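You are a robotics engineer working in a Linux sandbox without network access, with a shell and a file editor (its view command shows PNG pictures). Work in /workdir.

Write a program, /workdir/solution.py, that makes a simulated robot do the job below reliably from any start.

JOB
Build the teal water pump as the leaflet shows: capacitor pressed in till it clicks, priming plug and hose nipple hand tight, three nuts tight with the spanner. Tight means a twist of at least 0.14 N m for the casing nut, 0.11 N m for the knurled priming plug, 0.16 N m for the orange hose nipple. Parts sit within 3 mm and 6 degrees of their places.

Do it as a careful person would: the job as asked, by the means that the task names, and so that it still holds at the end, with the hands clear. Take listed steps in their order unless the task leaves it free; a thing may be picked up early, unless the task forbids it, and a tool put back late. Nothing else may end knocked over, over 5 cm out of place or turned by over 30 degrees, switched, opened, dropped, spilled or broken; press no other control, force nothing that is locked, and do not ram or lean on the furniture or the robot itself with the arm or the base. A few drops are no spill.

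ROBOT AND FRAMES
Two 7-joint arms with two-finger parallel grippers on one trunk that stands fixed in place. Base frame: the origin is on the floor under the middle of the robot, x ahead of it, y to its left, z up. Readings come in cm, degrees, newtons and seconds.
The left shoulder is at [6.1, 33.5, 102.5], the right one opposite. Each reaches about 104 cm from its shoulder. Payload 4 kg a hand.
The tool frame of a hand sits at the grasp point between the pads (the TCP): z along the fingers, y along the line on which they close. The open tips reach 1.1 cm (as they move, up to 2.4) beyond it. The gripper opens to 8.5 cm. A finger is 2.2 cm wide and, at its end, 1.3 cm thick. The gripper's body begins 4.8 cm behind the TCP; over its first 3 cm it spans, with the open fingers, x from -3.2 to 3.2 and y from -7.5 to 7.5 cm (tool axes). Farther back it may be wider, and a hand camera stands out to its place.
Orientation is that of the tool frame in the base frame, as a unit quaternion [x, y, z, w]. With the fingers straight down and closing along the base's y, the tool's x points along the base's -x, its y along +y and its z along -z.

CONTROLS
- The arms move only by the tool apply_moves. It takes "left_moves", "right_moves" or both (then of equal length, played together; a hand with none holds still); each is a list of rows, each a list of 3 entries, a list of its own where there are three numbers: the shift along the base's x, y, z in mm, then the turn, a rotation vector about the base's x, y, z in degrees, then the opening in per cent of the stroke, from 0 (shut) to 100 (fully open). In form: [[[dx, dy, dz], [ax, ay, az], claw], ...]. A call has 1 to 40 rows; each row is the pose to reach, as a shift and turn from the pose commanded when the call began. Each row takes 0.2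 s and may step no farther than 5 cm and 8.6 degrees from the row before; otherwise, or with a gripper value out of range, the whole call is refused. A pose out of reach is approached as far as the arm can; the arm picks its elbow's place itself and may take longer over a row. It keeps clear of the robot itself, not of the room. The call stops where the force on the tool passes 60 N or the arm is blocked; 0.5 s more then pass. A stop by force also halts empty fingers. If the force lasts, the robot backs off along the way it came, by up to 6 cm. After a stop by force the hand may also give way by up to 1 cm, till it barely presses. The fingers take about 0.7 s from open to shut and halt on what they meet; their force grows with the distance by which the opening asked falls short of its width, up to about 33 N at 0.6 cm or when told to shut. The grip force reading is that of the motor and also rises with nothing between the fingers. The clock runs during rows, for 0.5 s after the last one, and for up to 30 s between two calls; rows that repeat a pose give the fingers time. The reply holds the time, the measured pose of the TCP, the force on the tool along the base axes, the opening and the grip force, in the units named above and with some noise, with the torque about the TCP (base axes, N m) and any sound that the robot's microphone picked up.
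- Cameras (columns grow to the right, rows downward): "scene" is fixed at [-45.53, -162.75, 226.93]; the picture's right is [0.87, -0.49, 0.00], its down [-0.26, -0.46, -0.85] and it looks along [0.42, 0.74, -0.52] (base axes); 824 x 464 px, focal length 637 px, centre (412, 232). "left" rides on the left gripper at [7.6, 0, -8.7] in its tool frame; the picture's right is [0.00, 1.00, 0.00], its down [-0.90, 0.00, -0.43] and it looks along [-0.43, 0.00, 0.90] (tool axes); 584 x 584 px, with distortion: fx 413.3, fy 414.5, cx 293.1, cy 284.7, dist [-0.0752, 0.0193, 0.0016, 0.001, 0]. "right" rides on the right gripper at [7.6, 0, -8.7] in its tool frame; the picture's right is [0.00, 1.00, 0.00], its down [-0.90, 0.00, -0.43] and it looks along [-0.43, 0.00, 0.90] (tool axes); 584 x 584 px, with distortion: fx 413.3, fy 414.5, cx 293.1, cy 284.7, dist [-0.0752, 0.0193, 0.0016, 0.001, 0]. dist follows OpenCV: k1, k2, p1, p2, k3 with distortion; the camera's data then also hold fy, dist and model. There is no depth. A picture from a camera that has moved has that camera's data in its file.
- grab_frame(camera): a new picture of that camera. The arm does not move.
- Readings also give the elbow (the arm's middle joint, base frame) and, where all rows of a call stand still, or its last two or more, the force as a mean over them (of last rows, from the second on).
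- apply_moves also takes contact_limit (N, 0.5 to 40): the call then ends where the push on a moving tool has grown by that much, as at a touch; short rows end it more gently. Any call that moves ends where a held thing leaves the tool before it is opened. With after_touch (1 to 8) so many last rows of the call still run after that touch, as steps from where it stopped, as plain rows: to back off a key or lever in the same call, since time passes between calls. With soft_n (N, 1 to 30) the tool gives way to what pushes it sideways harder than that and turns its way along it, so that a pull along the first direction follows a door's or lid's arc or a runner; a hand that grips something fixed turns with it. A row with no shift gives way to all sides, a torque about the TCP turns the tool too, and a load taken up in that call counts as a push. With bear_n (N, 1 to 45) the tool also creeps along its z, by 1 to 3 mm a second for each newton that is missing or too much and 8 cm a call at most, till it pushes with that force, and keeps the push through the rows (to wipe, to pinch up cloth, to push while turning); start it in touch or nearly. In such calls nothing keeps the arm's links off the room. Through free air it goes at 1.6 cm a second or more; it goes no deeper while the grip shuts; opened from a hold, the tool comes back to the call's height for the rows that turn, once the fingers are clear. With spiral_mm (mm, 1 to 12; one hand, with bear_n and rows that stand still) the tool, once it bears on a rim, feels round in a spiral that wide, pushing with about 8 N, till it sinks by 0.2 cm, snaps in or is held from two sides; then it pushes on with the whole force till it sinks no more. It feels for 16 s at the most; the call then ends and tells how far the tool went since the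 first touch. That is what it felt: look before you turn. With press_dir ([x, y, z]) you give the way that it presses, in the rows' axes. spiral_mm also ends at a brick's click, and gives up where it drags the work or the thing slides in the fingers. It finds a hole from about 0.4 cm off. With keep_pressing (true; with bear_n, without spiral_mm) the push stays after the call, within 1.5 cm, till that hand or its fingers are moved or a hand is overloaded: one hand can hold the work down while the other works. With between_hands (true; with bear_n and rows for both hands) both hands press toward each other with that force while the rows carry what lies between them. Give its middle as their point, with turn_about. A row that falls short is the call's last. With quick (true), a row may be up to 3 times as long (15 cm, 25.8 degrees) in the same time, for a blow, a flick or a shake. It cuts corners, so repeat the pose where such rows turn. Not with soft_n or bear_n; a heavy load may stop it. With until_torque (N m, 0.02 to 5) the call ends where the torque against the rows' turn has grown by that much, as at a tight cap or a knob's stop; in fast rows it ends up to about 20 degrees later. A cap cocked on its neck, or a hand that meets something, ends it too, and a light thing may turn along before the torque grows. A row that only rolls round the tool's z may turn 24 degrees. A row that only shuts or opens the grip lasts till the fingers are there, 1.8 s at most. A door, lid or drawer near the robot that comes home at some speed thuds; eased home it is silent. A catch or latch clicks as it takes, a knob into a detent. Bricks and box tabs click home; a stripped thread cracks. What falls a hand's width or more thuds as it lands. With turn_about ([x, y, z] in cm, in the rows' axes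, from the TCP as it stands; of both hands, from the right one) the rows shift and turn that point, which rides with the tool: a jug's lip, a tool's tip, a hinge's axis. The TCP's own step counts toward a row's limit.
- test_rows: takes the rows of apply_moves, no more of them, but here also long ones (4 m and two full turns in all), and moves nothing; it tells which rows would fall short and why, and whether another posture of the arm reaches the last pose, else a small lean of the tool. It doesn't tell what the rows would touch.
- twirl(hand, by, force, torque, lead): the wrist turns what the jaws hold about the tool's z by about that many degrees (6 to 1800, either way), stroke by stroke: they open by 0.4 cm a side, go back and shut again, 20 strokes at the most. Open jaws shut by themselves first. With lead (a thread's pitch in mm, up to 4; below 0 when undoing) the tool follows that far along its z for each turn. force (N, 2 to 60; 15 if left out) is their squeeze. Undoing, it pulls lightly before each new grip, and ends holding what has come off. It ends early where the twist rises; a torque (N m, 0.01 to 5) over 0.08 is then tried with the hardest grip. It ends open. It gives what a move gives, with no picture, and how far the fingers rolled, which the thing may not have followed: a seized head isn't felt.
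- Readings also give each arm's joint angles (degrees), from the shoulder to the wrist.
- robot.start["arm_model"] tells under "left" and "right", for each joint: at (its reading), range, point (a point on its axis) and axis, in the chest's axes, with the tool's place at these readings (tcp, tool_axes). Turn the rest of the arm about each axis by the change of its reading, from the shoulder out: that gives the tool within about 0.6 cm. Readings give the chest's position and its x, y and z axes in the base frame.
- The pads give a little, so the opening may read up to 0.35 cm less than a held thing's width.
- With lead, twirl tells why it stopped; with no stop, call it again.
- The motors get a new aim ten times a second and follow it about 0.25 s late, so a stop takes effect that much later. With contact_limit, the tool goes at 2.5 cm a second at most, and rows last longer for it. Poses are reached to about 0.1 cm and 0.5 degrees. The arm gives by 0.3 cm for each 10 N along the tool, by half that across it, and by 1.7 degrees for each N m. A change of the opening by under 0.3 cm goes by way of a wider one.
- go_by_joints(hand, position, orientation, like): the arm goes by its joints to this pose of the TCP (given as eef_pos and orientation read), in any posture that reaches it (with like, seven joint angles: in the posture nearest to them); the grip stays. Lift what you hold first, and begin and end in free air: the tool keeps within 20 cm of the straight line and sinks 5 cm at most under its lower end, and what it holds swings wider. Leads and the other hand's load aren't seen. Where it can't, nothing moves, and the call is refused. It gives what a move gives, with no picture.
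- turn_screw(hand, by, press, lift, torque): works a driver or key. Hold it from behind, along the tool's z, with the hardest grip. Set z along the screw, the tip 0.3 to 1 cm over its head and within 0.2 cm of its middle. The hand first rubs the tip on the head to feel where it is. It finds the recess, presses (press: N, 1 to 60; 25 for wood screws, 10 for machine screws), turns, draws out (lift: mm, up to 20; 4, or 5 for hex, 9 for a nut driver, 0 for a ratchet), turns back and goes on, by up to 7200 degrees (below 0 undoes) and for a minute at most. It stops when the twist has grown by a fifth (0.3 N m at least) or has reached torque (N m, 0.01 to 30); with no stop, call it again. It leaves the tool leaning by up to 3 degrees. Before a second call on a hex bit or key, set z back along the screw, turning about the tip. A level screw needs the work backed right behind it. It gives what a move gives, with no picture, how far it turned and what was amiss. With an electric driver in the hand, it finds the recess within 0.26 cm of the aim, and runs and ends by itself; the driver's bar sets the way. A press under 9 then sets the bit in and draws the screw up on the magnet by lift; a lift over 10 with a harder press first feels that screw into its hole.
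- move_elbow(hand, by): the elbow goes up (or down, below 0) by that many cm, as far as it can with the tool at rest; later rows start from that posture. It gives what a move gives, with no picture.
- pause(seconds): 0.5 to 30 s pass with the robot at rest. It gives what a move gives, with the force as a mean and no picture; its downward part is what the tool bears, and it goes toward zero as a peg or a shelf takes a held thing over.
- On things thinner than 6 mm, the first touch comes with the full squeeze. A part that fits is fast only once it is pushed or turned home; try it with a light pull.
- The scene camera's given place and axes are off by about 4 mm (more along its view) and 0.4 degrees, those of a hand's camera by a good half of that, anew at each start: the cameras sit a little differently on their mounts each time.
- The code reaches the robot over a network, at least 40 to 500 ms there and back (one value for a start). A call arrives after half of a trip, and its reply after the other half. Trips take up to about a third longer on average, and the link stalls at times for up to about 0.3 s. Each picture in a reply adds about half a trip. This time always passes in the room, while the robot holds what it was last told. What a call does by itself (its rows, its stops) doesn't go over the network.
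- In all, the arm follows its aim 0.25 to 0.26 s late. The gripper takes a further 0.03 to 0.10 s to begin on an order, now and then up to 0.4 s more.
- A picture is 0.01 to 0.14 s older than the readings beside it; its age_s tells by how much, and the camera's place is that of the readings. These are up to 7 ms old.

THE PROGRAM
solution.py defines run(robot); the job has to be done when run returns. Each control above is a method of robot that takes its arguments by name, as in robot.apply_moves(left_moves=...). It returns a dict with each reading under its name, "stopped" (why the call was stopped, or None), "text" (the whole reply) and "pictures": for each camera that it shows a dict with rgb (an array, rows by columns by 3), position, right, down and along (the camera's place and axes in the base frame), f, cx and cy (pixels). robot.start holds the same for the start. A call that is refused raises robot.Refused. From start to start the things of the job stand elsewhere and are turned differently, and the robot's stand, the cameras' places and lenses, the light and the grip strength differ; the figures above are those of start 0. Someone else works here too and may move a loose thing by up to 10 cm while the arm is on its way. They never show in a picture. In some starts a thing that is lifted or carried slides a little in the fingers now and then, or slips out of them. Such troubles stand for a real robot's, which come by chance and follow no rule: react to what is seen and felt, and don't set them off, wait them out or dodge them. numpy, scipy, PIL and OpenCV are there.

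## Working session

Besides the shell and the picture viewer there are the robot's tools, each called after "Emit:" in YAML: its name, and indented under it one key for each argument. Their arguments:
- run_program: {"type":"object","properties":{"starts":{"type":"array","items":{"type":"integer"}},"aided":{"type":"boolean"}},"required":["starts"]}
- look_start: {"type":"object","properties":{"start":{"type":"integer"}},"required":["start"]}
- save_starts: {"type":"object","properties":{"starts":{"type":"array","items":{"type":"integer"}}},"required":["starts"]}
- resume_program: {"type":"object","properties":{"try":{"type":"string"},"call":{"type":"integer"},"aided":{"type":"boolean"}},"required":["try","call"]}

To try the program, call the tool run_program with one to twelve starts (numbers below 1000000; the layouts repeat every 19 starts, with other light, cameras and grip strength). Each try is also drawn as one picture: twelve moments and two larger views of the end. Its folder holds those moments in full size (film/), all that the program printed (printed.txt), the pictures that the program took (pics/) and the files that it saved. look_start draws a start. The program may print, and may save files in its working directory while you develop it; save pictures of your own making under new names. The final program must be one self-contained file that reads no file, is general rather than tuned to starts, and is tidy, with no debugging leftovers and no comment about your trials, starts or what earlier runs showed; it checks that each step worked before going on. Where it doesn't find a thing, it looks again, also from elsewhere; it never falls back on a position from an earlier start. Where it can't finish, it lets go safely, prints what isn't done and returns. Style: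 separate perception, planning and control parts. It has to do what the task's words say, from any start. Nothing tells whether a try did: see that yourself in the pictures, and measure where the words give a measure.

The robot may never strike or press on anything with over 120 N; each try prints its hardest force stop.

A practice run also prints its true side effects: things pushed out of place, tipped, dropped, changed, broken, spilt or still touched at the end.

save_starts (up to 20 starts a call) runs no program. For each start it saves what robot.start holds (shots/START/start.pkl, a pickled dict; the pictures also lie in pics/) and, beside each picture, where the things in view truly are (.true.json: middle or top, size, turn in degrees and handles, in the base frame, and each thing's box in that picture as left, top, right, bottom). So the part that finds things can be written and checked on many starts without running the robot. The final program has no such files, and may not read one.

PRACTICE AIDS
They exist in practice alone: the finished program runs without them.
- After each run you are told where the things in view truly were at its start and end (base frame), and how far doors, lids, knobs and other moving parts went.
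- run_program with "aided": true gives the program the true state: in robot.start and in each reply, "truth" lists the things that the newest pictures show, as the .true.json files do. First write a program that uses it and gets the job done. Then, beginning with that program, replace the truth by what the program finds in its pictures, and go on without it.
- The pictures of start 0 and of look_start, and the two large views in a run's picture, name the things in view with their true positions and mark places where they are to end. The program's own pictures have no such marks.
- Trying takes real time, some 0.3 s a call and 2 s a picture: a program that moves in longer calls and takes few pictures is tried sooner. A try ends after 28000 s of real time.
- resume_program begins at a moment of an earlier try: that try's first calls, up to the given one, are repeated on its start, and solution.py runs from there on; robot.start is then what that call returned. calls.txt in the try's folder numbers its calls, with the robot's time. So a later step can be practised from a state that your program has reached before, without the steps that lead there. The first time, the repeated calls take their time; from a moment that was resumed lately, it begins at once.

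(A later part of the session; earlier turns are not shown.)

```bash
cd /workdir; ls dev dev/src; wc -l dev/src/*; cat dev/src/10_head* dev/src/20_parts*
```

```text
dev:
base0.py
build.sh
cal0.py
e.py
ed.py
hooks.py
kin.py
lg.sh
m0.npy
meas.py
mock.py
mont.py
pt.py
rec.py
sh.py
src
src_v1
src_v2
src_v3
x_old.py

dev/src:
10_head.py
20_parts.py
30_percept.py
40_plan.py
50_arm.py
60_job.py
  128 dev/src/10_head.py
  203 dev/src/20_parts.py
  432 dev/src/30_percept.py
  395 dev/src/40_plan.py
  144 dev/src/50_arm.py
  779 dev/src/60_job.py
 2081 total
"""Builds the teal water pump of the leaflet with the left arm.

Lengths are in cm and angles in degrees.  A pose is a 4 x 4 matrix in the base frame.
"""
import copy
import itertools
from dataclasses import dataclass, field, replace

import cv2
import numpy as np
from scipy.ndimage import maximum_filter
from scipy.optimize import least_squares
from scipy.spatial.transform import Rotation

UP = np.array([0.0, 0.0, 1.0])


class Failed(Exception):
    """A step of the job did not work."""


class Dropped(Failed):
    """The held thing has left the fingers."""


# ======================================================================================
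# Geometry
# ======================================================================================

def unit(v):
    return np.asarray(v, float) / np.linalg.norm(v, axis=-1, keepdims=True)


def wrap(angle, period=360.0):
    return (angle + period / 2) % period - period / 2


def polar(radius, angle, z=0.0):
    return np.array([radius * np.cos(np.radians(angle)), radius * np.sin(np.radians(angle)), z])


def bearing_of(v):
    return float(np.degrees(np.arctan2(v[1], v[0])))


def turn(axis, angle):
    return Rotation.from_rotvec(unit(axis) * angle, degrees=True).as_matrix()


def frame(position=(0, 0, 0), rotation=None):
    pose = np.eye(4)
    pose[:3, 3] = position
    if rotation is not None:
        pose[:3, :3] = rotation
    return pose


def upright(position, yaw=0.0):
    return frame(position, turn(UP, yaw))


def inverse(pose):
    return frame(-pose[:3, :3].T @ pose[:3, 3], pose[:3, :3].T)


def place(pose, points):
    return np.asarray(points, float) @ pose[:3, :3].T + pose[:3, 3]


def shifted(pose, shift):
    return frame(pose[:3, 3] + shift, pose[:3, :3])


def raised(pose, height):
    return shifted(pose, UP * height)


def turned(pose, angle, centre, axis=UP):
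    rotation = turn(axis, angle)
    return frame(centre + rotation @ (pose[:3, 3] - centre), rotation @ pose[:3, :3])


def yaw_of(pose):
    return bearing_of(pose[:3, 0])


def lean_of(pose):
    return float(np.degrees(np.arccos(np.clip(pose[2, 2], -1, 1))))


def tipping(pose):
    """The turn about its foot that has brought a thing from upright to its slight lean."""
    rotation = Rotation.from_rotvec(np.cross(UP, pose[:3, 2])).as_matrix()
    return frame(pose[:3, 3] - rotation @ pose[:3, 3], rotation)


def turn_between(start, end):
    return Rotation.from_matrix(end[:3, :3] @ start[:3, :3].T).as_rotvec(degrees=True)


def gap(a, b):
    """Level distance between two poses."""
    return float(np.linalg.norm(a[:2, 3] - b[:2, 3]))


def hand_axes(yaw, tilt=0.0):
    """Fingers down, leaning by tilt toward yaw, the camera on the side they lean to."""
    return turn(UP, yaw) @ turn([0, 1, 0], -tilt) @ np.diag([1.0, -1.0, -1.0])


def tip_reach(width):
    """How far the finger tips stand beyond the tool point at an opening."""
    return float(np.sqrt(5.75 ** 2 - (width / 2 - 0.55) ** 2) - 3.3)


def finger_boxes(width):
    """Boxes in the tool's frame that hold the fingers and their links, as ranges of x, y and z."""
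    half, tip = width / 2, tip_reach(width)
    boxes = np.array([[(-1.15, 1.15), (half - 0.05, half + 1.4), (tip - 4.0, tip + 0.05)],
                      [(-1.5, 1.5), (half + 0.4, half + 2.6), (tip - 5.6, tip - 3.2)],
                      [(-2.0, 2.0), (1.6, half + 2.6), (-6.3, tip - 5.2)]])
    return np.vstack([boxes, boxes * [[1], [-1], [1]]])


def box_points(box, count=2):
    return np.array(list(itertools.product(*(np.linspace(*span, count) for span in box))))


# ======================================================================================
# The parts: each in its own frame, z up from its foot
# ======================================================================================

STUD_CIRCLE = 5.6
STUD_ANGLES = (0.0, 120.0, -120.0)
STUD_TOP = 14.88
SHAFT_TOP = 16.4
CUP = np.array([-7.63, 0.0, 6.55])
PLUG_PORT = polar(5.6, -60.0, 4.97)
NIPPLE_PORT = np.array([0.0, 0.0, 6.15])


@dataclass
class Outline:
    """Edges of a part as points with their directions; rods add view-dependent sides."""
    points: np.ndarray = field(default_factory=lambda: np.zeros((0, 3)))
    tangents: np.ndarray = field(default_factory=lambda: np.zeros((0, 3)))
    rods: tuple = ()

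    def __add__(self, other):
        return Outline(np.vstack([self.points, other.points]),
                       np.vstack([self.tangents, other.tangents]), self.rods + other.rods)

    def moved(self, pose):
        rods = tuple((place(pose, a), place(pose, b), r) for a, b, r in self.rods)
        return Outline(place(pose, self.points), self.tangents @ pose[:3, :3].T, rods)

    def seen_from(self, eye):
        points, tangents = [self.points], [self.tangents]
        for a, b, radius in self.rods:
            if abs(unit(b - a) @ unit(eye - a)) > 0.98:
                continue
            side = radius * unit(np.cross(b - a, eye - a))
            for sign in (-1, 1):
                line = path([a + sign * side, b + sign * side])
                points.append(line.points)
                tangents.append(line.tangents)
        return np.vstack(points), np.vstack(tangents)


def ring(radius, z, centre=(0, 0, 0), arc=(0.0, 360.0)):
    count = max(4, int((18 + 9 * radius) * (arc[1] - arc[0]) / 360))
    angles = arc[0] + (np.arange(count) + 0.5) / count * (arc[1] - arc[0])
    return Outline(np.array([polar(radius, a, z) + [centre[0], centre[1], 0] for a in angles]),
                   np.array([polar(1, a + 90) for a in angles]))


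def path(corners, step=0.25):
    outline = Outline()
    for a, b in zip(np.array(corners[:-1], float), np.array(corners[1:], float)):
        count = max(3, int(np.linalg.norm(b - a) / step))
        along = (np.arange(count)[:, None] + 0.5) / count
        outline += Outline(a + along * (b - a), np.tile(unit(b - a), (count, 1)))
    return outline


def rod(radius, low, high, centre=(0, 0, 0)):
    return Outline(rods=((np.array([centre[0], centre[1], low]),
                          np.array([centre[0], centre[1], high]), radius),))


@dataclass
class Solid:
    """A part from any side: its edges, and the cylinders (radius, low, high) that hide some of them."""
    edges: Outline
    cylinders: tuple
    reversible: bool = False    # whether it serves either way up

    def seen_from(self, eye):
        points, tangents = self.edges.seen_from(eye)
        probes = points[:, None] + unit(eye - points)[:, None] * np.geomspace(0.1, 9, 24)[:, None]
        radius, z = np.hypot(probes[..., 0], probes[..., 1]), probes[..., 2]
        hidden = np.any([(radius < r - 0.02) & (z > low) & (z < high) for r, low, high in self.cylinders], (0, 2))
        return points[~hidden], tangents[~hidden]


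def lathed(*cylinders, bore=0.0, reversible=False):
    edges = [rod(r, low, high) + ring(r, low) + ring(r, high) for r, low, high in cylinders]
    edges += [ring(bore, z) for z in (cylinders[0][1], cylinders[-1][2]) if bore]
    return Solid(sum(edges, Outline()), cylinders, reversible)


def hexagon(across_flats, z):
    """A hexagon with a corner on the x axis."""
    return path([polar(across_flats / np.sqrt(3), 60 * k, z) for k in range(7)], 0.15)


def threefold(outline):
    return sum((outline.moved(upright((0, 0, 0), a)) for a in STUD_ANGLES), Outline())


def ear(z):
    centre = (STUD_CIRCLE, 0, 0)
    return ring(0.467, z, centre) + ring(0.98, z, centre, (-80, 80))


def flatted(radius, flat, z):
    """A circle with a flat that faces -y."""
    half = np.degrees(np.arccos(flat / radius))
    return (ring(radius, z, arc=(half - 90, 270 - half))
            + path([polar(radius, -90 - half, z), polar(radius, half - 90, z)], 0.08))


def vanes():
    """The hollow sides of the impeller's six vanes."""
    curve = path([polar(r, 6.3 + 57 * np.log(r / 2), 0.98) for r in np.linspace(1.3, 2.75, 4)])
    return sum((curve.moved(upright((0, 0, 0), a)) for a in range(0, 360, 60)), Outline())


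@dataclass(eq=False)
class Part:
    name: str
    outline: Outline
    circles: tuple          # (radius, z) of the edges round its axis that give it away
    radius: float
    height: float
    rest: float             # how high its foot stands over the bench when laid out
    period: float = 0.0     # the turn after which it looks the same; 0 for a round part
    colour: str = "grey"
    spots: tuple = ()       # (radius, z) of the faces that show that colour
    skirt: Outline = field(default_factory=Outline)     # edges that show only while it is held
    sure: float = 0.43      # the score of its outline that proves a find
    solid: Solid = None     # its shape, if it can tumble

    @property
    def extent(self):
        return float(np.linalg.norm(self.outline.points[:, :2], axis=1).max())

    @property
    def body(self):
        """Points whose hull holds the part."""
        return np.vstack([self.outline.points, self.outline.points * [1, 1, 0]])

    def upended(self, pose):
        return pose @ frame(UP * self.height, turn([1, 0, 0], 180))


def crowned(part, height, below=Outline()):
    """The pump as it looks from above with a part uppermost."""
    return Part("pump", STUDS + below + part.outline.moved(frame(UP * height)),
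                tuple((r, z + height) for r, z in part.circles), HOUSING.radius, STUD_TOP, 0.0, 120,
                part.colour, tuple((r, z + height) for r, z in part.spots))


STUDS = threefold(ring(0.3, STUD_TOP, (STUD_CIRCLE, 0, 0)) + rod(0.4, 13.6, 14.7, (STUD_CIRCLE, 0, 0)))
CUP_RIM = ring(1.55, 6.5, CUP) + ring(1.83, 6.57, CUP)
HOUSING_RIM = (ring(4.34, 11.08) + ring(4.67, 11.12)
               + threefold(ring(0.92, 11.13, (STUD_CIRCLE, 0, 0), (-120, 120))))
FINS = ring(5.7, 0.0) + ring(5.7, 9.5)
OUTLET = ring(1.2, 4.2, polar(6.6, -60.0))
CAPACITOR_LEADS = ring(0.2, 5.85) + ring(0.45, 5.85) + ring(0.7, 5.85)
CAPACITOR_LETTERS = ring(1.5, 4.4) + ring(1.5, 4.7) + ring(1.5, 5.0)
SHIELD_RIM = threefold(ear(1.59) + ring(4.7, 1.6, arc=(18, 102))) + ring(3.5, 2.05)
STUD_END = ring(0.3, 0.0)
SHAFT_END = flatted(0.555, 0.42, 13.4)
NUT_EDGES = sum((path([polar(0.75, a, 0.05), polar(0.75, a, 0.6)], 0.1) for a in range(0, 360, 60)),
                hexagon(1.3, 0.0) + hexagon(1.3, 0.64) + ring(0.4, 0.0) + ring(0.4, 0.64))
SPANNER_RING = ring(1.02, 0.8) + ring(0.73, 0.8)
SPANNER_SHANK = sum((path([(1.4, s * 0.66, 0.55), (4.0, s * 0.55, 0.55), (10.5, s * 0.62, 0.55),
                           (13.4, s * 0.82, 0.55)], 0.4) for s in (-1, 1)), Outline())

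HOUSING = Part("housing", HOUSING_RIM + ring(2.24, 9.6) + CUP_RIM + STUDS,
               ((4.34, 11.08), (4.67, 11.12), (2.24, 9.6)), 5.6, STUD_TOP, 0.0, 360)
CAPACITOR = Part("capacitor", ring(1.48, 5.7) + rod(1.5, 2.8, 5.5), ((1.48, 5.7),), 1.5, 5.8, 1.8,
                 0, "white", ((1.2, 5.7),), ring(1.5, 0.05, arc=(-50, 50)) + ring(1.5, 0.05, arc=(-45, 45)),
                 solid=lathed((1.5, 0.03, 5.75)))
ROTOR = Part("rotor", ring(1.37, 6.85) + ring(2.08, 6.8) + ring(0.77, 8.2) + ring(0.58, 8.2) + ring(0.555, 13.4)
             + rod(0.6, 8.4, 11.3) + rod(2.2, 2.0, 6.4), ((1.37, 6.85), (2.08, 6.8), (0.555, 13.4)),
             2.2, 13.4, 1.6, 0, "grey", ((1.7, 6.85),), sure=0.35,
             solid=lathed((0.58, 0.1, 1.78), (2.22, 1.78, 6.65), (0.8, 6.65, 8.17), (0.58, 8.17, 13.4)))
BEARING = Part("bearing", ring(0.6, 0.93) + ring(0.86, 0.93) + ring(1.36, 0.9) + ring(1.57, 0.9),
               ((0.6, 0.93), (0.86, 0.93), (1.36, 0.9), (1.57, 0.9)), 1.6, 1.0, 1.0, 0,
               "grey", ((1.1, 0.9),), solid=lathed((1.58, 0.05, 0.95), bore=0.6, reversible=True))
SHIELD = Part("end shield", ring(0.72, 2.63) + ring(2.04, 2.6) + ring(3.12, 2.06) + SHIELD_RIM,
              ((0.72, 2.63), (2.04, 2.6), (3.12, 2.06), (4.7, 1.6)), 4.7, 2.6, 0.0, 120,
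              "grey", ((1.4, 2.6), (4.1, 1.6)))
GASKET = Part("gasket", ring(3.66, 0.2) + ring(4.49, 0.2), ((3.66, 0.2), (4.49, 0.2)), 4.5, 0.2,
              2.0, 0, "red", ((4.07, 0.2),))
SEAL = Part("shaft seal", ring(0.615, 1.39) + ring(1.2, 1.4), ((0.615, 1.39), (1.2, 1.4)), 1.2, 1.4,
            1.0, 0, "black", ((0.9, 1.4),), solid=lathed((1.2, 0, 1.4), bore=0.615, reversible=True))
IMPELLER = Part("impeller", ring(0.7, 1.5) + ring(1.06, 1.45) + ring(2.88, 0.18) + vanes(),
                ((0.7, 1.5), (1.06, 1.45), (2.88, 0.18)), 2.9, 1.5, 1.0, 60, "brass", ((2.0, 0.4),),
                solid=lathed((2.88, 0, 0.18), (1.06, 0.18, 1.5), bore=0.62))
CASING = Part("casing", ring(1.04, 6.12) + ring(1.76, 6.1) + ring(3.7, 4.38) + ring(4.1, 3.81)
              + threefold(ear(1.0)) + ring(0.525, 4.95, PLUG_PORT) + ring(0.92, 4.93, PLUG_PORT),
              ((1.04, 6.12), (1.76, 6.1), (4.1, 3.81)), 4.6, 6.2, 0.0, 360, "teal", ((2.8, 4.4),))
NUT = Part("nut", ring(0.4, 0.64) + hexagon(1.3, 0.58), ((0.4, 0.64), (0.68, 0.58)), 0.75, 0.65, 1.2,
           60, "grey", ((0.53, 0.64),), solid=Solid(NUT_EDGES, ((0.66, 0.0, 0.64),), reversible=True))
PLUG = Part("priming plug", ring(1.0, 2.18) + rod(1.1, 1.0, 2.0), ((1.04, 2.18),), 1.1, 2.2, 1.0, 0,
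            "brass", ((0.3, 2.2), (0.7, 2.2)), solid=lathed((0.44, 0, 0.8), (1.06, 0.8, 2.16)))
NIPPLE = Part("hose nipple", ring(0.575, 4.71) + ring(0.82, 4.71) + ring(1.6, 2.28),
              ((0.575, 4.71), (0.82, 4.71), (1.6, 2.28)), 1.65, 4.7, 0.9, 0, "red", ((1.3, 2.3),),
              solid=lathed((0.98, 0.04, 0.9), (1.63, 0.9, 2.3), (0.87, 2.3, 4.7), bore=0.575))
SPANNER = Part("spanner", SPANNER_RING + SPANNER_SHANK
               + ring(1.46, 0.6, (15.05, -0.1, 0), (80, 150)) + ring(1.46, 0.6, (15.05, -0.1, 0), (215, 300)),
               ((1.02, 0.8), (0.73, 0.8)), 1.05, 0.9, 1.3, 360, "grey", ((0.88, 0.8),))

SHIELDED = crowned(SHIELD, 10.8)
GASKETED = crowned(GASKET, 12.4, SHIELD_RIM.moved(frame(UP * 10.8)))
CLOSED = crowned(CASING, 12.58)
```

```bash
cd /workdir; cat dev/src/30_percept*
```

```text
# ======================================================================================
# Perception
# ======================================================================================

def edge_field(image):
    """Edges as ridges of height about 1, their direction doubled so that polarity drops out."""
    smooth = cv2.GaussianBlur(image, (0, 0), 0.7)
    gx, gy = (cv2.Sobel(smooth, cv2.CV_32F, *order, scale=1 / 8) for order in ((1, 0), (0, 1)))
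    xx, yy, xy = (gx * gx).sum(2), (gy * gy).sum(2), (gx * gy).sum(2)
    peak = cv2.GaussianBlur(cv2.dilate(xx + yy, np.ones((3, 3))), (0, 0), 1.0)
    return np.dstack([xx - yy, 2 * xy]) / (peak + 30.0)[..., None]


def sample(image, pixels):
    grid = np.clip(pixels, -9, 9999).astype(np.float32).reshape(-1, pixels.shape[-2], 2)
    return cv2.remap(image, grid, None, cv2.INTER_LINEAR).reshape(*pixels.shape[:-1], -1)


class View:
    """A picture of the hand camera with the camera's place."""

    def __init__(self, picture, tool, width, mount):
        self.rgb = picture["rgb"]
        self.matrix = np.array([[picture["f"], 0, picture["cx"]],
                                [0, picture.get("fy", picture["f"]), picture["cy"]], [0, 0, 1.0]])
        self.dist = np.array(picture.get("dist", np.zeros(5)), float)
        axes = np.array([picture["right"], picture["down"], picture["along"]]).T
        self.given = frame(picture["position"], Rotation.from_matrix(axes).as_matrix())
        self.tool, self.width = tool, width
        self.correct(mount)
        self.fields = {}
        self.white = self.cast()

    def correct(self, mount):
        self.pose = self.given @ mount
        self.eye = self.pose[:3, 3]
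        self.clear = self.clear_of_fingers()

    def clear_of_fingers(self):
        mask = np.ones(self.rgb.shape[:2], np.float32)
        for box in finger_boxes(self.width):
            self.paint(mask, place(self.tool, box_points(box)), 0)
        mask[-42:] = 0
        return mask

    def paint(self, mask, points, value):
        cv2.fillConvexPoly(mask, cv2.convexHull(self.project(points).round().astype(np.int32)), value)

    def masked(self, points, clear):
        """The same view with the patch round some points hidden or uncovered."""
        view = copy.copy(self)
        view.clear, view.fields = self.clear.copy(), {}
        view.paint(view.clear, points, float(clear))
        return view

    def cast(self):
        """The picture's colour cast, from the grey fingers."""
        fingers = self.rgb[cv2.erode(1 - self.clear, np.ones((15, 15))) > 0][::7].astype(float) + 1
        return np.median(fingers / fingers[:, 1:2], axis=0)

    def project(self, points):
        local = (points - self.eye) @ self.pose[:3, :3]
        depth = np.maximum(local[..., 2], 0.5)
        x, y = np.clip(local[..., 0] / depth, -1.5, 1.5), np.clip(local[..., 1] / depth, -1.5, 1.5)
        k1, k2, p1, p2, k3 = self.dist
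        r2 = x * x + y * y
        gain = 1 + r2 * (k1 + r2 * (k2 + r2 * k3))
        u = x * gain + 2 * p1 * x * y + p2 * (r2 + 2 * x * x)
        v = y * gain + p1 * (r2 + 2 * y * y) + 2 * p2 * x * y
        return np.stack([u * self.matrix[0, 0] + self.matrix[0, 2],
                         v * self.matrix[1, 1] + self.matrix[1, 2]], -1)

    def rays(self, pixels):
        """Directions of pixels in the camera's axes."""
        flat = cv2.undistortPoints(np.reshape(pixels, (-1, 1, 2)).astype(float), self.matrix, self.dist)
        return np.c_[flat[:, 0], np.ones(len(flat))]

    def pixels_per_cm(self, point):
        return self.matrix[0, 0] / np.linalg.norm(point - self.eye)

    def edges(self, blur=0):
        """The edge field, blurred by so many pixels, and the finger mask as a third layer."""
        if blur not in self.fields:
            if blur:
                edges = cv2.GaussianBlur(self.edges()[..., :2], (0, 0), blur) * np.hypot(1, blur * 0.8)
            else:
                edges = edge_field(self.rgb.astype(np.float32)) * self.clear[..., None]
            self.fields[blur] = np.dstack([edges, self.clear]).astype(np.float32)
        return self.fields[blur]

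    def plan(self, xs, ys, z):
        """The picture as seen on a level plane, with its mask; rows go with x, columns with y."""
        grid = np.stack(np.broadcast_arrays(xs[:, None], ys[None, :], z), -1)
        pixels = self.project(grid)
        return sample(self.rgb, pixels).astype(np.float32), sample(self.clear, pixels)[..., 0]


def calibrate(views):
    """The camera's true place on its mount, from features that several views share."""
    sift = cv2.SIFT_create(contrastThreshold=0.015, enable_precise_upscale=True)
    features = []
    for view in views:
        grey = cv2.cvtColor(view.rgb, cv2.COLOR_RGB2GRAY)
        mask = cv2.erode(view.clear, np.ones((15, 15))).astype(np.uint8)
        points, descriptors = sift.detectAndCompute(grey, mask)
        features.append((view.rays([p.pt for p in points]), descriptors))
    pairs = []
    for (i, (rays_i, desc_i)), (j, (rays_j, desc_j)) in itertools.combinations(enumerate(features), 2):
        for best, second in cv2.BFMatcher().knnMatch(desc_i, desc_j, k=2):
            if best.distance < 0.75 * second.distance:
                pairs.append((i, j, rays_i[best.queryIdx], rays_j[best.trainIdx]))
    if len(pairs) < 100:
        raise Failed("too few features to calibrate the hand camera")
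    first, second, rays_a, rays_b = (np.array(column) for column in zip(*pairs))
    given = np.array([view.given for view in views])

    def mount_of(x):
        return frame(x[:3], Rotation.from_rotvec(x[3:], degrees=True).as_matrix())

    def misses(x):
        poses = given @ mount_of(x)
        a = np.einsum("nij,nj->ni", poses[first, :3, :3], rays_a)
        b = np.einsum("nij,nj->ni", poses[second, :3, :3], rays_b)
        base = poses[second, :3, 3] - poses[first, :3, 3]
        spread = np.sqrt((np.cross(base, a) ** 2).sum(1) + (np.cross(base, b) ** 2).sum(1))
        return np.r_[views[0].matrix[0, 0] * (np.cross(a, b) * base).sum(1) / spread, x]

    x = np.zeros(6)
    for scale in (3.0, 1.0, 0.4):
        x = least_squares(misses, x, loss="cauchy", f_scale=scale).x
    return mount_of(x)


def agreement(views, outline, poses, blur=0.0):
    """How well the outline lies on the pictures' edges at each pose: about 0 to 1."""
    poses = np.reshape(poses, (-1, 4, 4))
    total, weight = np.zeros(len(poses)), np.zeros(len(poses))
    for view in views:
        points, tangents = outline.seen_from(place(inverse(poses[0]), view.eye))
        axes = poses[:, :3, :3].transpose(0, 2, 1)
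        world = points @ axes + poses[:, None, :3, 3]
        pixels = view.project(world)
        along = view.project(world + 0.01 * tangents @ axes) - pixels
        u, v = along[..., 0], along[..., 1]
        level = min(6, int(round(blur * view.pixels_per_cm(poses[0, :3, 3]))))
        found = sample(view.edges(level), pixels)
        match = (found[..., 0] * (v * v - u * u) - found[..., 1] * 2 * u * v) / (u * u + v * v + 1e-12)
        total += match.mean(1)
        weight += found[..., 2].mean(1)
    return total / np.maximum(weight, 0.6)


def refine(views, outline, pose, spread, pull=0.0, axes=np.eye(3)):
    """Fits an outline near a pose.

    spread: how far it may be off along and about the axes, six numbers.
    pull: how strongly the fit is drawn back to the given pose.
    """
    rng = np.random.default_rng(0)
    spread = np.array(spread, float)
    centre = place(pose, outline.seen_from(UP + 99)[0].mean(0))
    free = spread > 0
    mean, scatter = np.zeros(free.sum()), np.eye(free.sum()) * 0.5
    count = 40 * free.sum()

    def poses_of(steps):
        full = np.zeros((len(steps), 6))
        full[:, free] = steps * spread[free]
        rotations = Rotation.from_rotvec(full[:, 3:] @ axes.T, degrees=True).as_matrix()
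        poses = np.tile(np.eye(4), (len(steps), 1, 1))
        poses[:, :3, :3] = rotations @ pose[:3, :3]
        poses[:, :3, 3] = centre + rotations @ (pose[:3, 3] - centre) + full[:, :3] @ axes.T
        return poses

    for blur in (0.3, 0.2, 0.12, 0.06, 0.04, 0.0, 0.0, 0.0, 0.0, 0.0):
        steps = mean + rng.standard_normal((count, len(mean))) @ scatter.T
        steps[0] = mean
        scores = agreement(views, outline, poses_of(steps), blur * min(0.6, spread[:3].max()))
        scores -= pull * (steps ** 2).sum(1)
        elite = steps[np.argsort(-scores)[:count // 8]]
        mean = elite.mean(0)
        scatter = np.linalg.cholesky(0.85 * np.atleast_2d(np.cov(elite.T)) + 0.15 * scatter @ scatter.T)
    best = poses_of(mean[None])[0]
    return best, float(agreement(views, outline, best)[0])


def best_yaw(views, outline, pose, period, blur=0.1):
    options = [turned(pose, a, pose[:3, 3], pose[:3, 2]) for a in np.arange(-period / 2, period / 2, 1.0)]
    return options[int(np.argmax(agreement(views, Outline(outline.points, outline.tangents), options, blur)))]


def colour_share(views, part, pose):
    """The share of the part's faces that show its colour; glare counts as half."""
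    if not part.spots:
        return 1.0
    points = place(pose, np.vstack([ring(r, z).points for r, z in part.spots]))
    shares = []
    for view in views:
        pixels = view.project(points)
        seen = sample(view.clear, pixels)[:, 0] > 0.9
        if seen.sum() < 5:
            continue
        r, g, b = ((sample(view.rgb, pixels)[seen] + 1.0) / view.white).T
        level = np.median(view.rgb[:340:8, ::8])
        neutral = (r < 1.35 * b) & (g < 1.35 * r)
        tests = {"grey": neutral, "white": neutral & (g > 1.2 * level),
                 "black": (r < 1.5 * b) & (g < 1.4 * r) & (g < 1.1 * level),
                 "red": r > 1.3 * g, "teal": g > 1.3 * r, "brass": (g > 1.25 * b) & (r / g < 1.12 + 0.12 * g / b)}
        shares.append(np.maximum(tests[part.colour], 0.5 * (g > 235)).mean())
    return float(np.mean(shares)) if shares else 0.0


def circle_peaks(views, part, foot, area, count):
    """Places in an area (x from, x to, y from, y to) where the part's circles show."""
    step = 0.1 if part.radius < 2.5 else 0.15
    pad = max(r for r, _ in part.circles) + 0.5
    xs, ys = (np.arange(low - pad, high + pad, step) for low, high in (area[:2], area[2:]))
    total, weight = np.zeros((2, len(xs), len(ys)), np.float32)
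    for view in views:
        plans = {}
        for radius, z in part.circles:
            key = round(z / 0.3)
            if key not in plans:
                image, clear = view.plan(xs, ys, foot + z)
                clear = cv2.erode(clear, np.ones((5, 5)))
                plans[key] = edge_field(image) * clear[..., None], clear
            edges, clear = plans[key]
            half = int(radius / step) + 4
            row, column = np.mgrid[-half:half + 1, -half:half + 1] * step
            band = np.exp(-0.5 * ((np.hypot(row, column) - radius) / (0.7 * step)) ** 2)
            band /= band.sum()
            angle = 2 * np.arctan2(row, column)
            total += cv2.filter2D(edges[..., 0], -1, band * np.cos(angle))
            total += cv2.filter2D(edges[..., 1], -1, band * np.sin(angle))
            weight += cv2.filter2D(clear, -1, band)
    score = total / (weight + 0.5 * len(part.circles))
    inside = (((xs >= area[0]) & (xs <= area[1]))[:, None] & (ys >= area[2]) & (ys <= area[3]))
    peaks = np.argwhere((score == maximum_filter(score, 7)) & inside)
    peaks = peaks[np.argsort(-score[tuple(peaks.T)])[:count]]
    return [np.array([xs[i], ys[j], foot]) for i, j in peaks]


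def showing(views, point, count):
    """The views that show a point best."""
    seen = [view for view in views if sample(view.clear, view.project(point[None]))[0, 0] > 0.5]
    return sorted(seen, key=lambda view: -unit(view.eye - point)[2] * view.pixels_per_cm(point))[:count]


def detect(views, part, foot, area, taken=(), count=6, rise=0.0):
    """Upright poses of a part in an area with their scores, the best first.

    taken: (pose, radius) of places that belong to other things.
    rise: how far the height of its foot is in doubt.
    """
    found = []
    spots = [spot for spot in circle_peaks(views, part, foot, area, 8 * count)
             if all(gap(frame(spot), pose) > radius for pose, radius in taken)
             and colour_share(views, part, frame(spot)) > 0.3]
    for spot in spots[:count]:
        near = showing(views, spot + UP * part.circles[0][1], 4)
        if not near:
            continue
        pose = frame(spot)
        if part.period:
            pose = best_yaw(near, part.outline, pose, part.period)
        spin = min(10.0, 12.0 / part.radius) if part.period else 0.0
        pose, score = refine(near, part.outline, pose, (0.2, 0.2, rise, 0, 0, spin))
        if all(gap(pose, other) > part.radius for other, _ in found):
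            found.append((pose, score * min(1.0, 0.4 + colour_share(near, part, pose))))
    return sorted(found, key=lambda item: -item[1])


def around(pose, reach):
    return pose[0, 3] - reach, pose[0, 3] + reach, pose[1, 3] - reach, pose[1, 3] + reach


def in_hand(view, part, held):
    """The pose of a held part in the tool's frame, and its score; it may have slid between the pads."""
    expected, axes = view.tool @ held, view.tool[:3, :3]
    if part is ROTOR:
        view = view.masked(place(expected, ring(0.9, part.height).points), clear=True)
    spread = (0.15, 0.15, 0.12, 1, 1.5, 4.0 if part.period else 0.0)
    outline = part.outline + part.skirt
    pose, score = refine([view], outline, expected, spread, 0.01, axes)
    pads = place(view.tool, [0, 0, tip_reach(view.width) - 0.8])
    slides = np.array(list(itertools.product(np.arange(-0.3, 0.31, 0.1), np.arange(-0.6, 3.01, 0.1))))
    pitches = np.arange(-16, 17, 2.0)
    options = np.repeat([[turned(expected, pitch, pads, axes[:, 1]) for pitch in pitches]], len(slides), 0)
    options[..., :3, 3] += (slides @ np.array([axes[:, 0], -UP]))[:, None]
    options, doubts = options.reshape(-1, 4, 4), np.tile(0.006 * np.abs(pitches), len(slides))
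    for index in np.argsort(doubts - agreement([view], outline, options, 0.05))[:3]:
        slid, better = refine([view], outline, options[index], spread, 0.01, axes)
        if better - doubts[index] > score + 0.1:
            pose, score = slid, better - doubts[index] - 0.1
    return inverse(view.tool) @ pose, score


def without(view, bodies):
    """The view without what some things cover."""
    for points in bodies:
        view = view.masked(points, False)
    return view


def past(view, part, held):
    """The view without what a held part covers."""
    return view if part is GASKET else without(view, [place(view.tool @ held, part.body)])


def with_flat_found(view, pose):
    """The impeller's pose turned so that its model's flat lies where its bore is filled in."""
    patch = np.array([[x, y, 1.45] for x in (-0.2, 0, 0.2) for y in (-0.54, -0.6)])
    options = [turned(pose, a, pose[:3, 3]) for a in range(0, 360, 60)]
    light = [sample(view.rgb, view.project(place(option, patch)))[:, :2].mean() for option in options]
    edge = agreement([view], path([(-0.4, -0.48, 1.42), (0.4, -0.48, 1.42)], 0.08), options, 0.03)
    return options[int(np.argmax(light / np.max(light) + edge))]


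def shaft_flat(views, rotor):
    """The direction of the flat on the shaft's end."""
    fits = [refine(views, SHAFT_END, turned(rotor, a, rotor[:3, 3]), (0.15, 0.15, 0, 0, 0, 25))
            for a in range(0, 360, 40)]
    return yaw_of(max(fits, key=lambda fit: fit[1])[0])


def sight_ring(view, spanner, stud):
    """The spanner's pose, the end of the stud that shows through its ring, and the turn of the nut."""
    spanner = refine([view], SPANNER_RING, spanner, (0.15, 0.15, 0.1, 0, 0, 0), 0.01)[0]
    end, score = refine([view], STUD_END, frame(stud), (0.3, 0.3, 0, 0, 0, 0))
    if score > 0.45:
        stud = end[:3, 3]
    yaws = np.arange(0, 60, 2.0)
    nuts = [upright(stud - UP * (STUD_TOP - NUT_FOOT), yaw) for yaw in yaws]
    wave = np.mean(agreement([view], hexagon(1.3, 0.3), nuts, 0.02) * np.exp(6j * np.radians(yaws)))
    if score > 0.45 or abs(wave) > 0.03:
        return spanner, stud, float(np.angle(wave, deg=True) / 6)
    return None


# ------------------------------------------------------------------ things that have gone astray

MAP_STEP = 0.15
MAP_XS, MAP_YS = np.arange(46.0, 91.0, MAP_STEP), np.arange(-10.0, 62.0, MAP_STEP)
MAP_LEVEL = 1.2             # over the bench
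LEANING = 25.0              # a part that leans more than this has fallen over


def is_mat(image):
    return np.hypot((image[..., 0] / image[..., 1] - 0.9) / 0.06, (image[..., 2] / image[..., 1] - 0.98) / 0.1) < 1


def is_wood(image):
    return np.hypot(image[..., 0] / image[..., 1] - 1.28, image[..., 2] / image[..., 1] - 0.7) < 0.13


def bench_map(view, bench):
    """The bench as a view shows it, with the colour cast and the exposure taken out, and its mask."""
    image, clear = view.plan(MAP_XS, MAP_YS, bench + MAP_LEVEL)
    image = (cv2.GaussianBlur(image, (0, 0), 0.7) + 4) / view.white
    return (image / np.median(image[is_mat(image) & (clear > 0.9)])).astype(np.float32), clear > 0.9


def novelties(maps, earlier, part, bench):
    """Points where something of a part's size has turned up on the bench, the plainest first."""
    found, near = [], np.ones((3, 3))
    size = min(part.radius, 2.5) / MAP_STEP
    for (now, clear), (was, _) in zip(maps, earlier):
        change = np.maximum(now - cv2.dilate(was, near), cv2.erode(was, near) - now).max(2)
        plain = is_mat(now) | is_wood(now) | (part.colour != "teal") & (now[..., 1] > 1.3 * now[..., 0])
        density = cv2.GaussianBlur(np.clip(4 * change - 0.3, 0, 1) * (clear & ~plain), (0, 0), 0.7 * size)
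        peaks = np.argwhere((density == maximum_filter(density, int(3 * size))) & (density > 0.1))
        found += [(density[i, j], np.array([MAP_XS[i], MAP_YS[j], bench])) for i, j in peaks]
    return [point for _, point in sorted(found, key=lambda item: -item[0])]


def tumbled(views, part, point):
    """The likeliest poses of a part that has fallen over near a point; the first view is from above."""
    middle, reach = point + UP * MAP_LEVEL, 1.2 + 0.25 * max(part.height, part.radius)
    steps = np.arange(-reach, reach, min(0.3, part.radius / 5))
    middles = middle + np.array(list(itertools.product(steps, steps, [0.0])))
    yaws = np.arange(0, 360, np.clip(60 / part.height, 5, 15))
    found = []
    for yaw, lean in [(0, 180), *itertools.product(yaws, (65, 90, 115))]:
        rotation = turn(UP, yaw) @ turn([1, 0, 0], lean)
        poses = np.tile(frame(rotation=rotation), (len(middles), 1, 1))
        poses[:, :3, 3] = middles - rotation[:, 2] * part.height / 2
        scores = agreement(views[:1], part.solid, poses, min(0.12, part.radius / 12))
        found.append((scores.max(), poses[scores.argmax()]))
    sight = (views[0].eye - middle) / (views[0].eye - middle)[2]
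    fits = []
    for _, pose in found[:1] + sorted(found[1:], key=lambda item: -item[0])[:8]:
        line = [shifted(pose, sight * rise) for rise in np.arange(-1.0, 3.8, 0.2)]
        pose = line[agreement(views, part.solid, line, 0.1).argmax()]
        fits.append(refine(views, part.solid, pose, (0.3, 0.3, 0.3, 12, 12, 0), 0.002, pose[:3, :3]))
    return fits


def red_marks(views, pose):
    """How well the capacitor's red leads and letters show where a pose has them."""
    total = 0.0
    for view, (marks, toll) in itertools.product(views, ((CAPACITOR_LEADS, 0.04), (CAPACITOR_LETTERS, 0.0))):
        points = Solid(marks, CAPACITOR.solid.cylinders).seen_from(place(inverse(pose), view.eye))[0]
        if len(points):
            r, g, _ = (sample(view.rgb, view.project(place(pose, points))) / view.white).T
            total += np.sum((r > 1.25 * g) - toll)
    return total


def study(views, part, point, taken):
    """The pose of a part that has come to rest near a point, whichever way up, and its score."""
    def merit(fit):
        edges = sum(len(part.solid.seen_from(place(inverse(fit[0]), view.eye))[0]) for view in views)
        return agreement(views, part.solid, fit[0])[0] * edges ** 0.25

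    area = around(frame(point), 1.5 + part.extent)
    standing = [fit for rise in (0, 1, 2) for fit in detect(views, part, point[2] + rise, area, taken, 2, 0.6)]
    fits = [refine(views, part.outline, pose, (0.3, 0.3, 0.4, 10, 10, 4 * bool(part.period)), 0.002)
            for pose, _ in sorted(standing, key=lambda fit: -fit[1])[:2]]
    if part.solid:
        fits += [(pose, score) for pose, score in tumbled(views, part, point)
                 if all(gap(pose, other) > radius for other, radius in taken)]
    if not fits:
        return None, 0.0
    pose, score = max(fits, key=merit if part.solid else lambda fit: fit[1])
    score *= min(1.0, 0.5 + colour_share(views, part, pose))
    if part is CAPACITOR:
        pose = max(pose, part.upended(pose), key=lambda option: red_marks(views, option))
    elif part.solid and part.solid.reversible and lean_of(pose) > 90:
        pose = part.upended(pose)
    if np.radians(lean_of(pose)) * part.extent < 0.13:
        pose = upright(pose[:3, 3], yaw_of(pose))
    return pose, score
```

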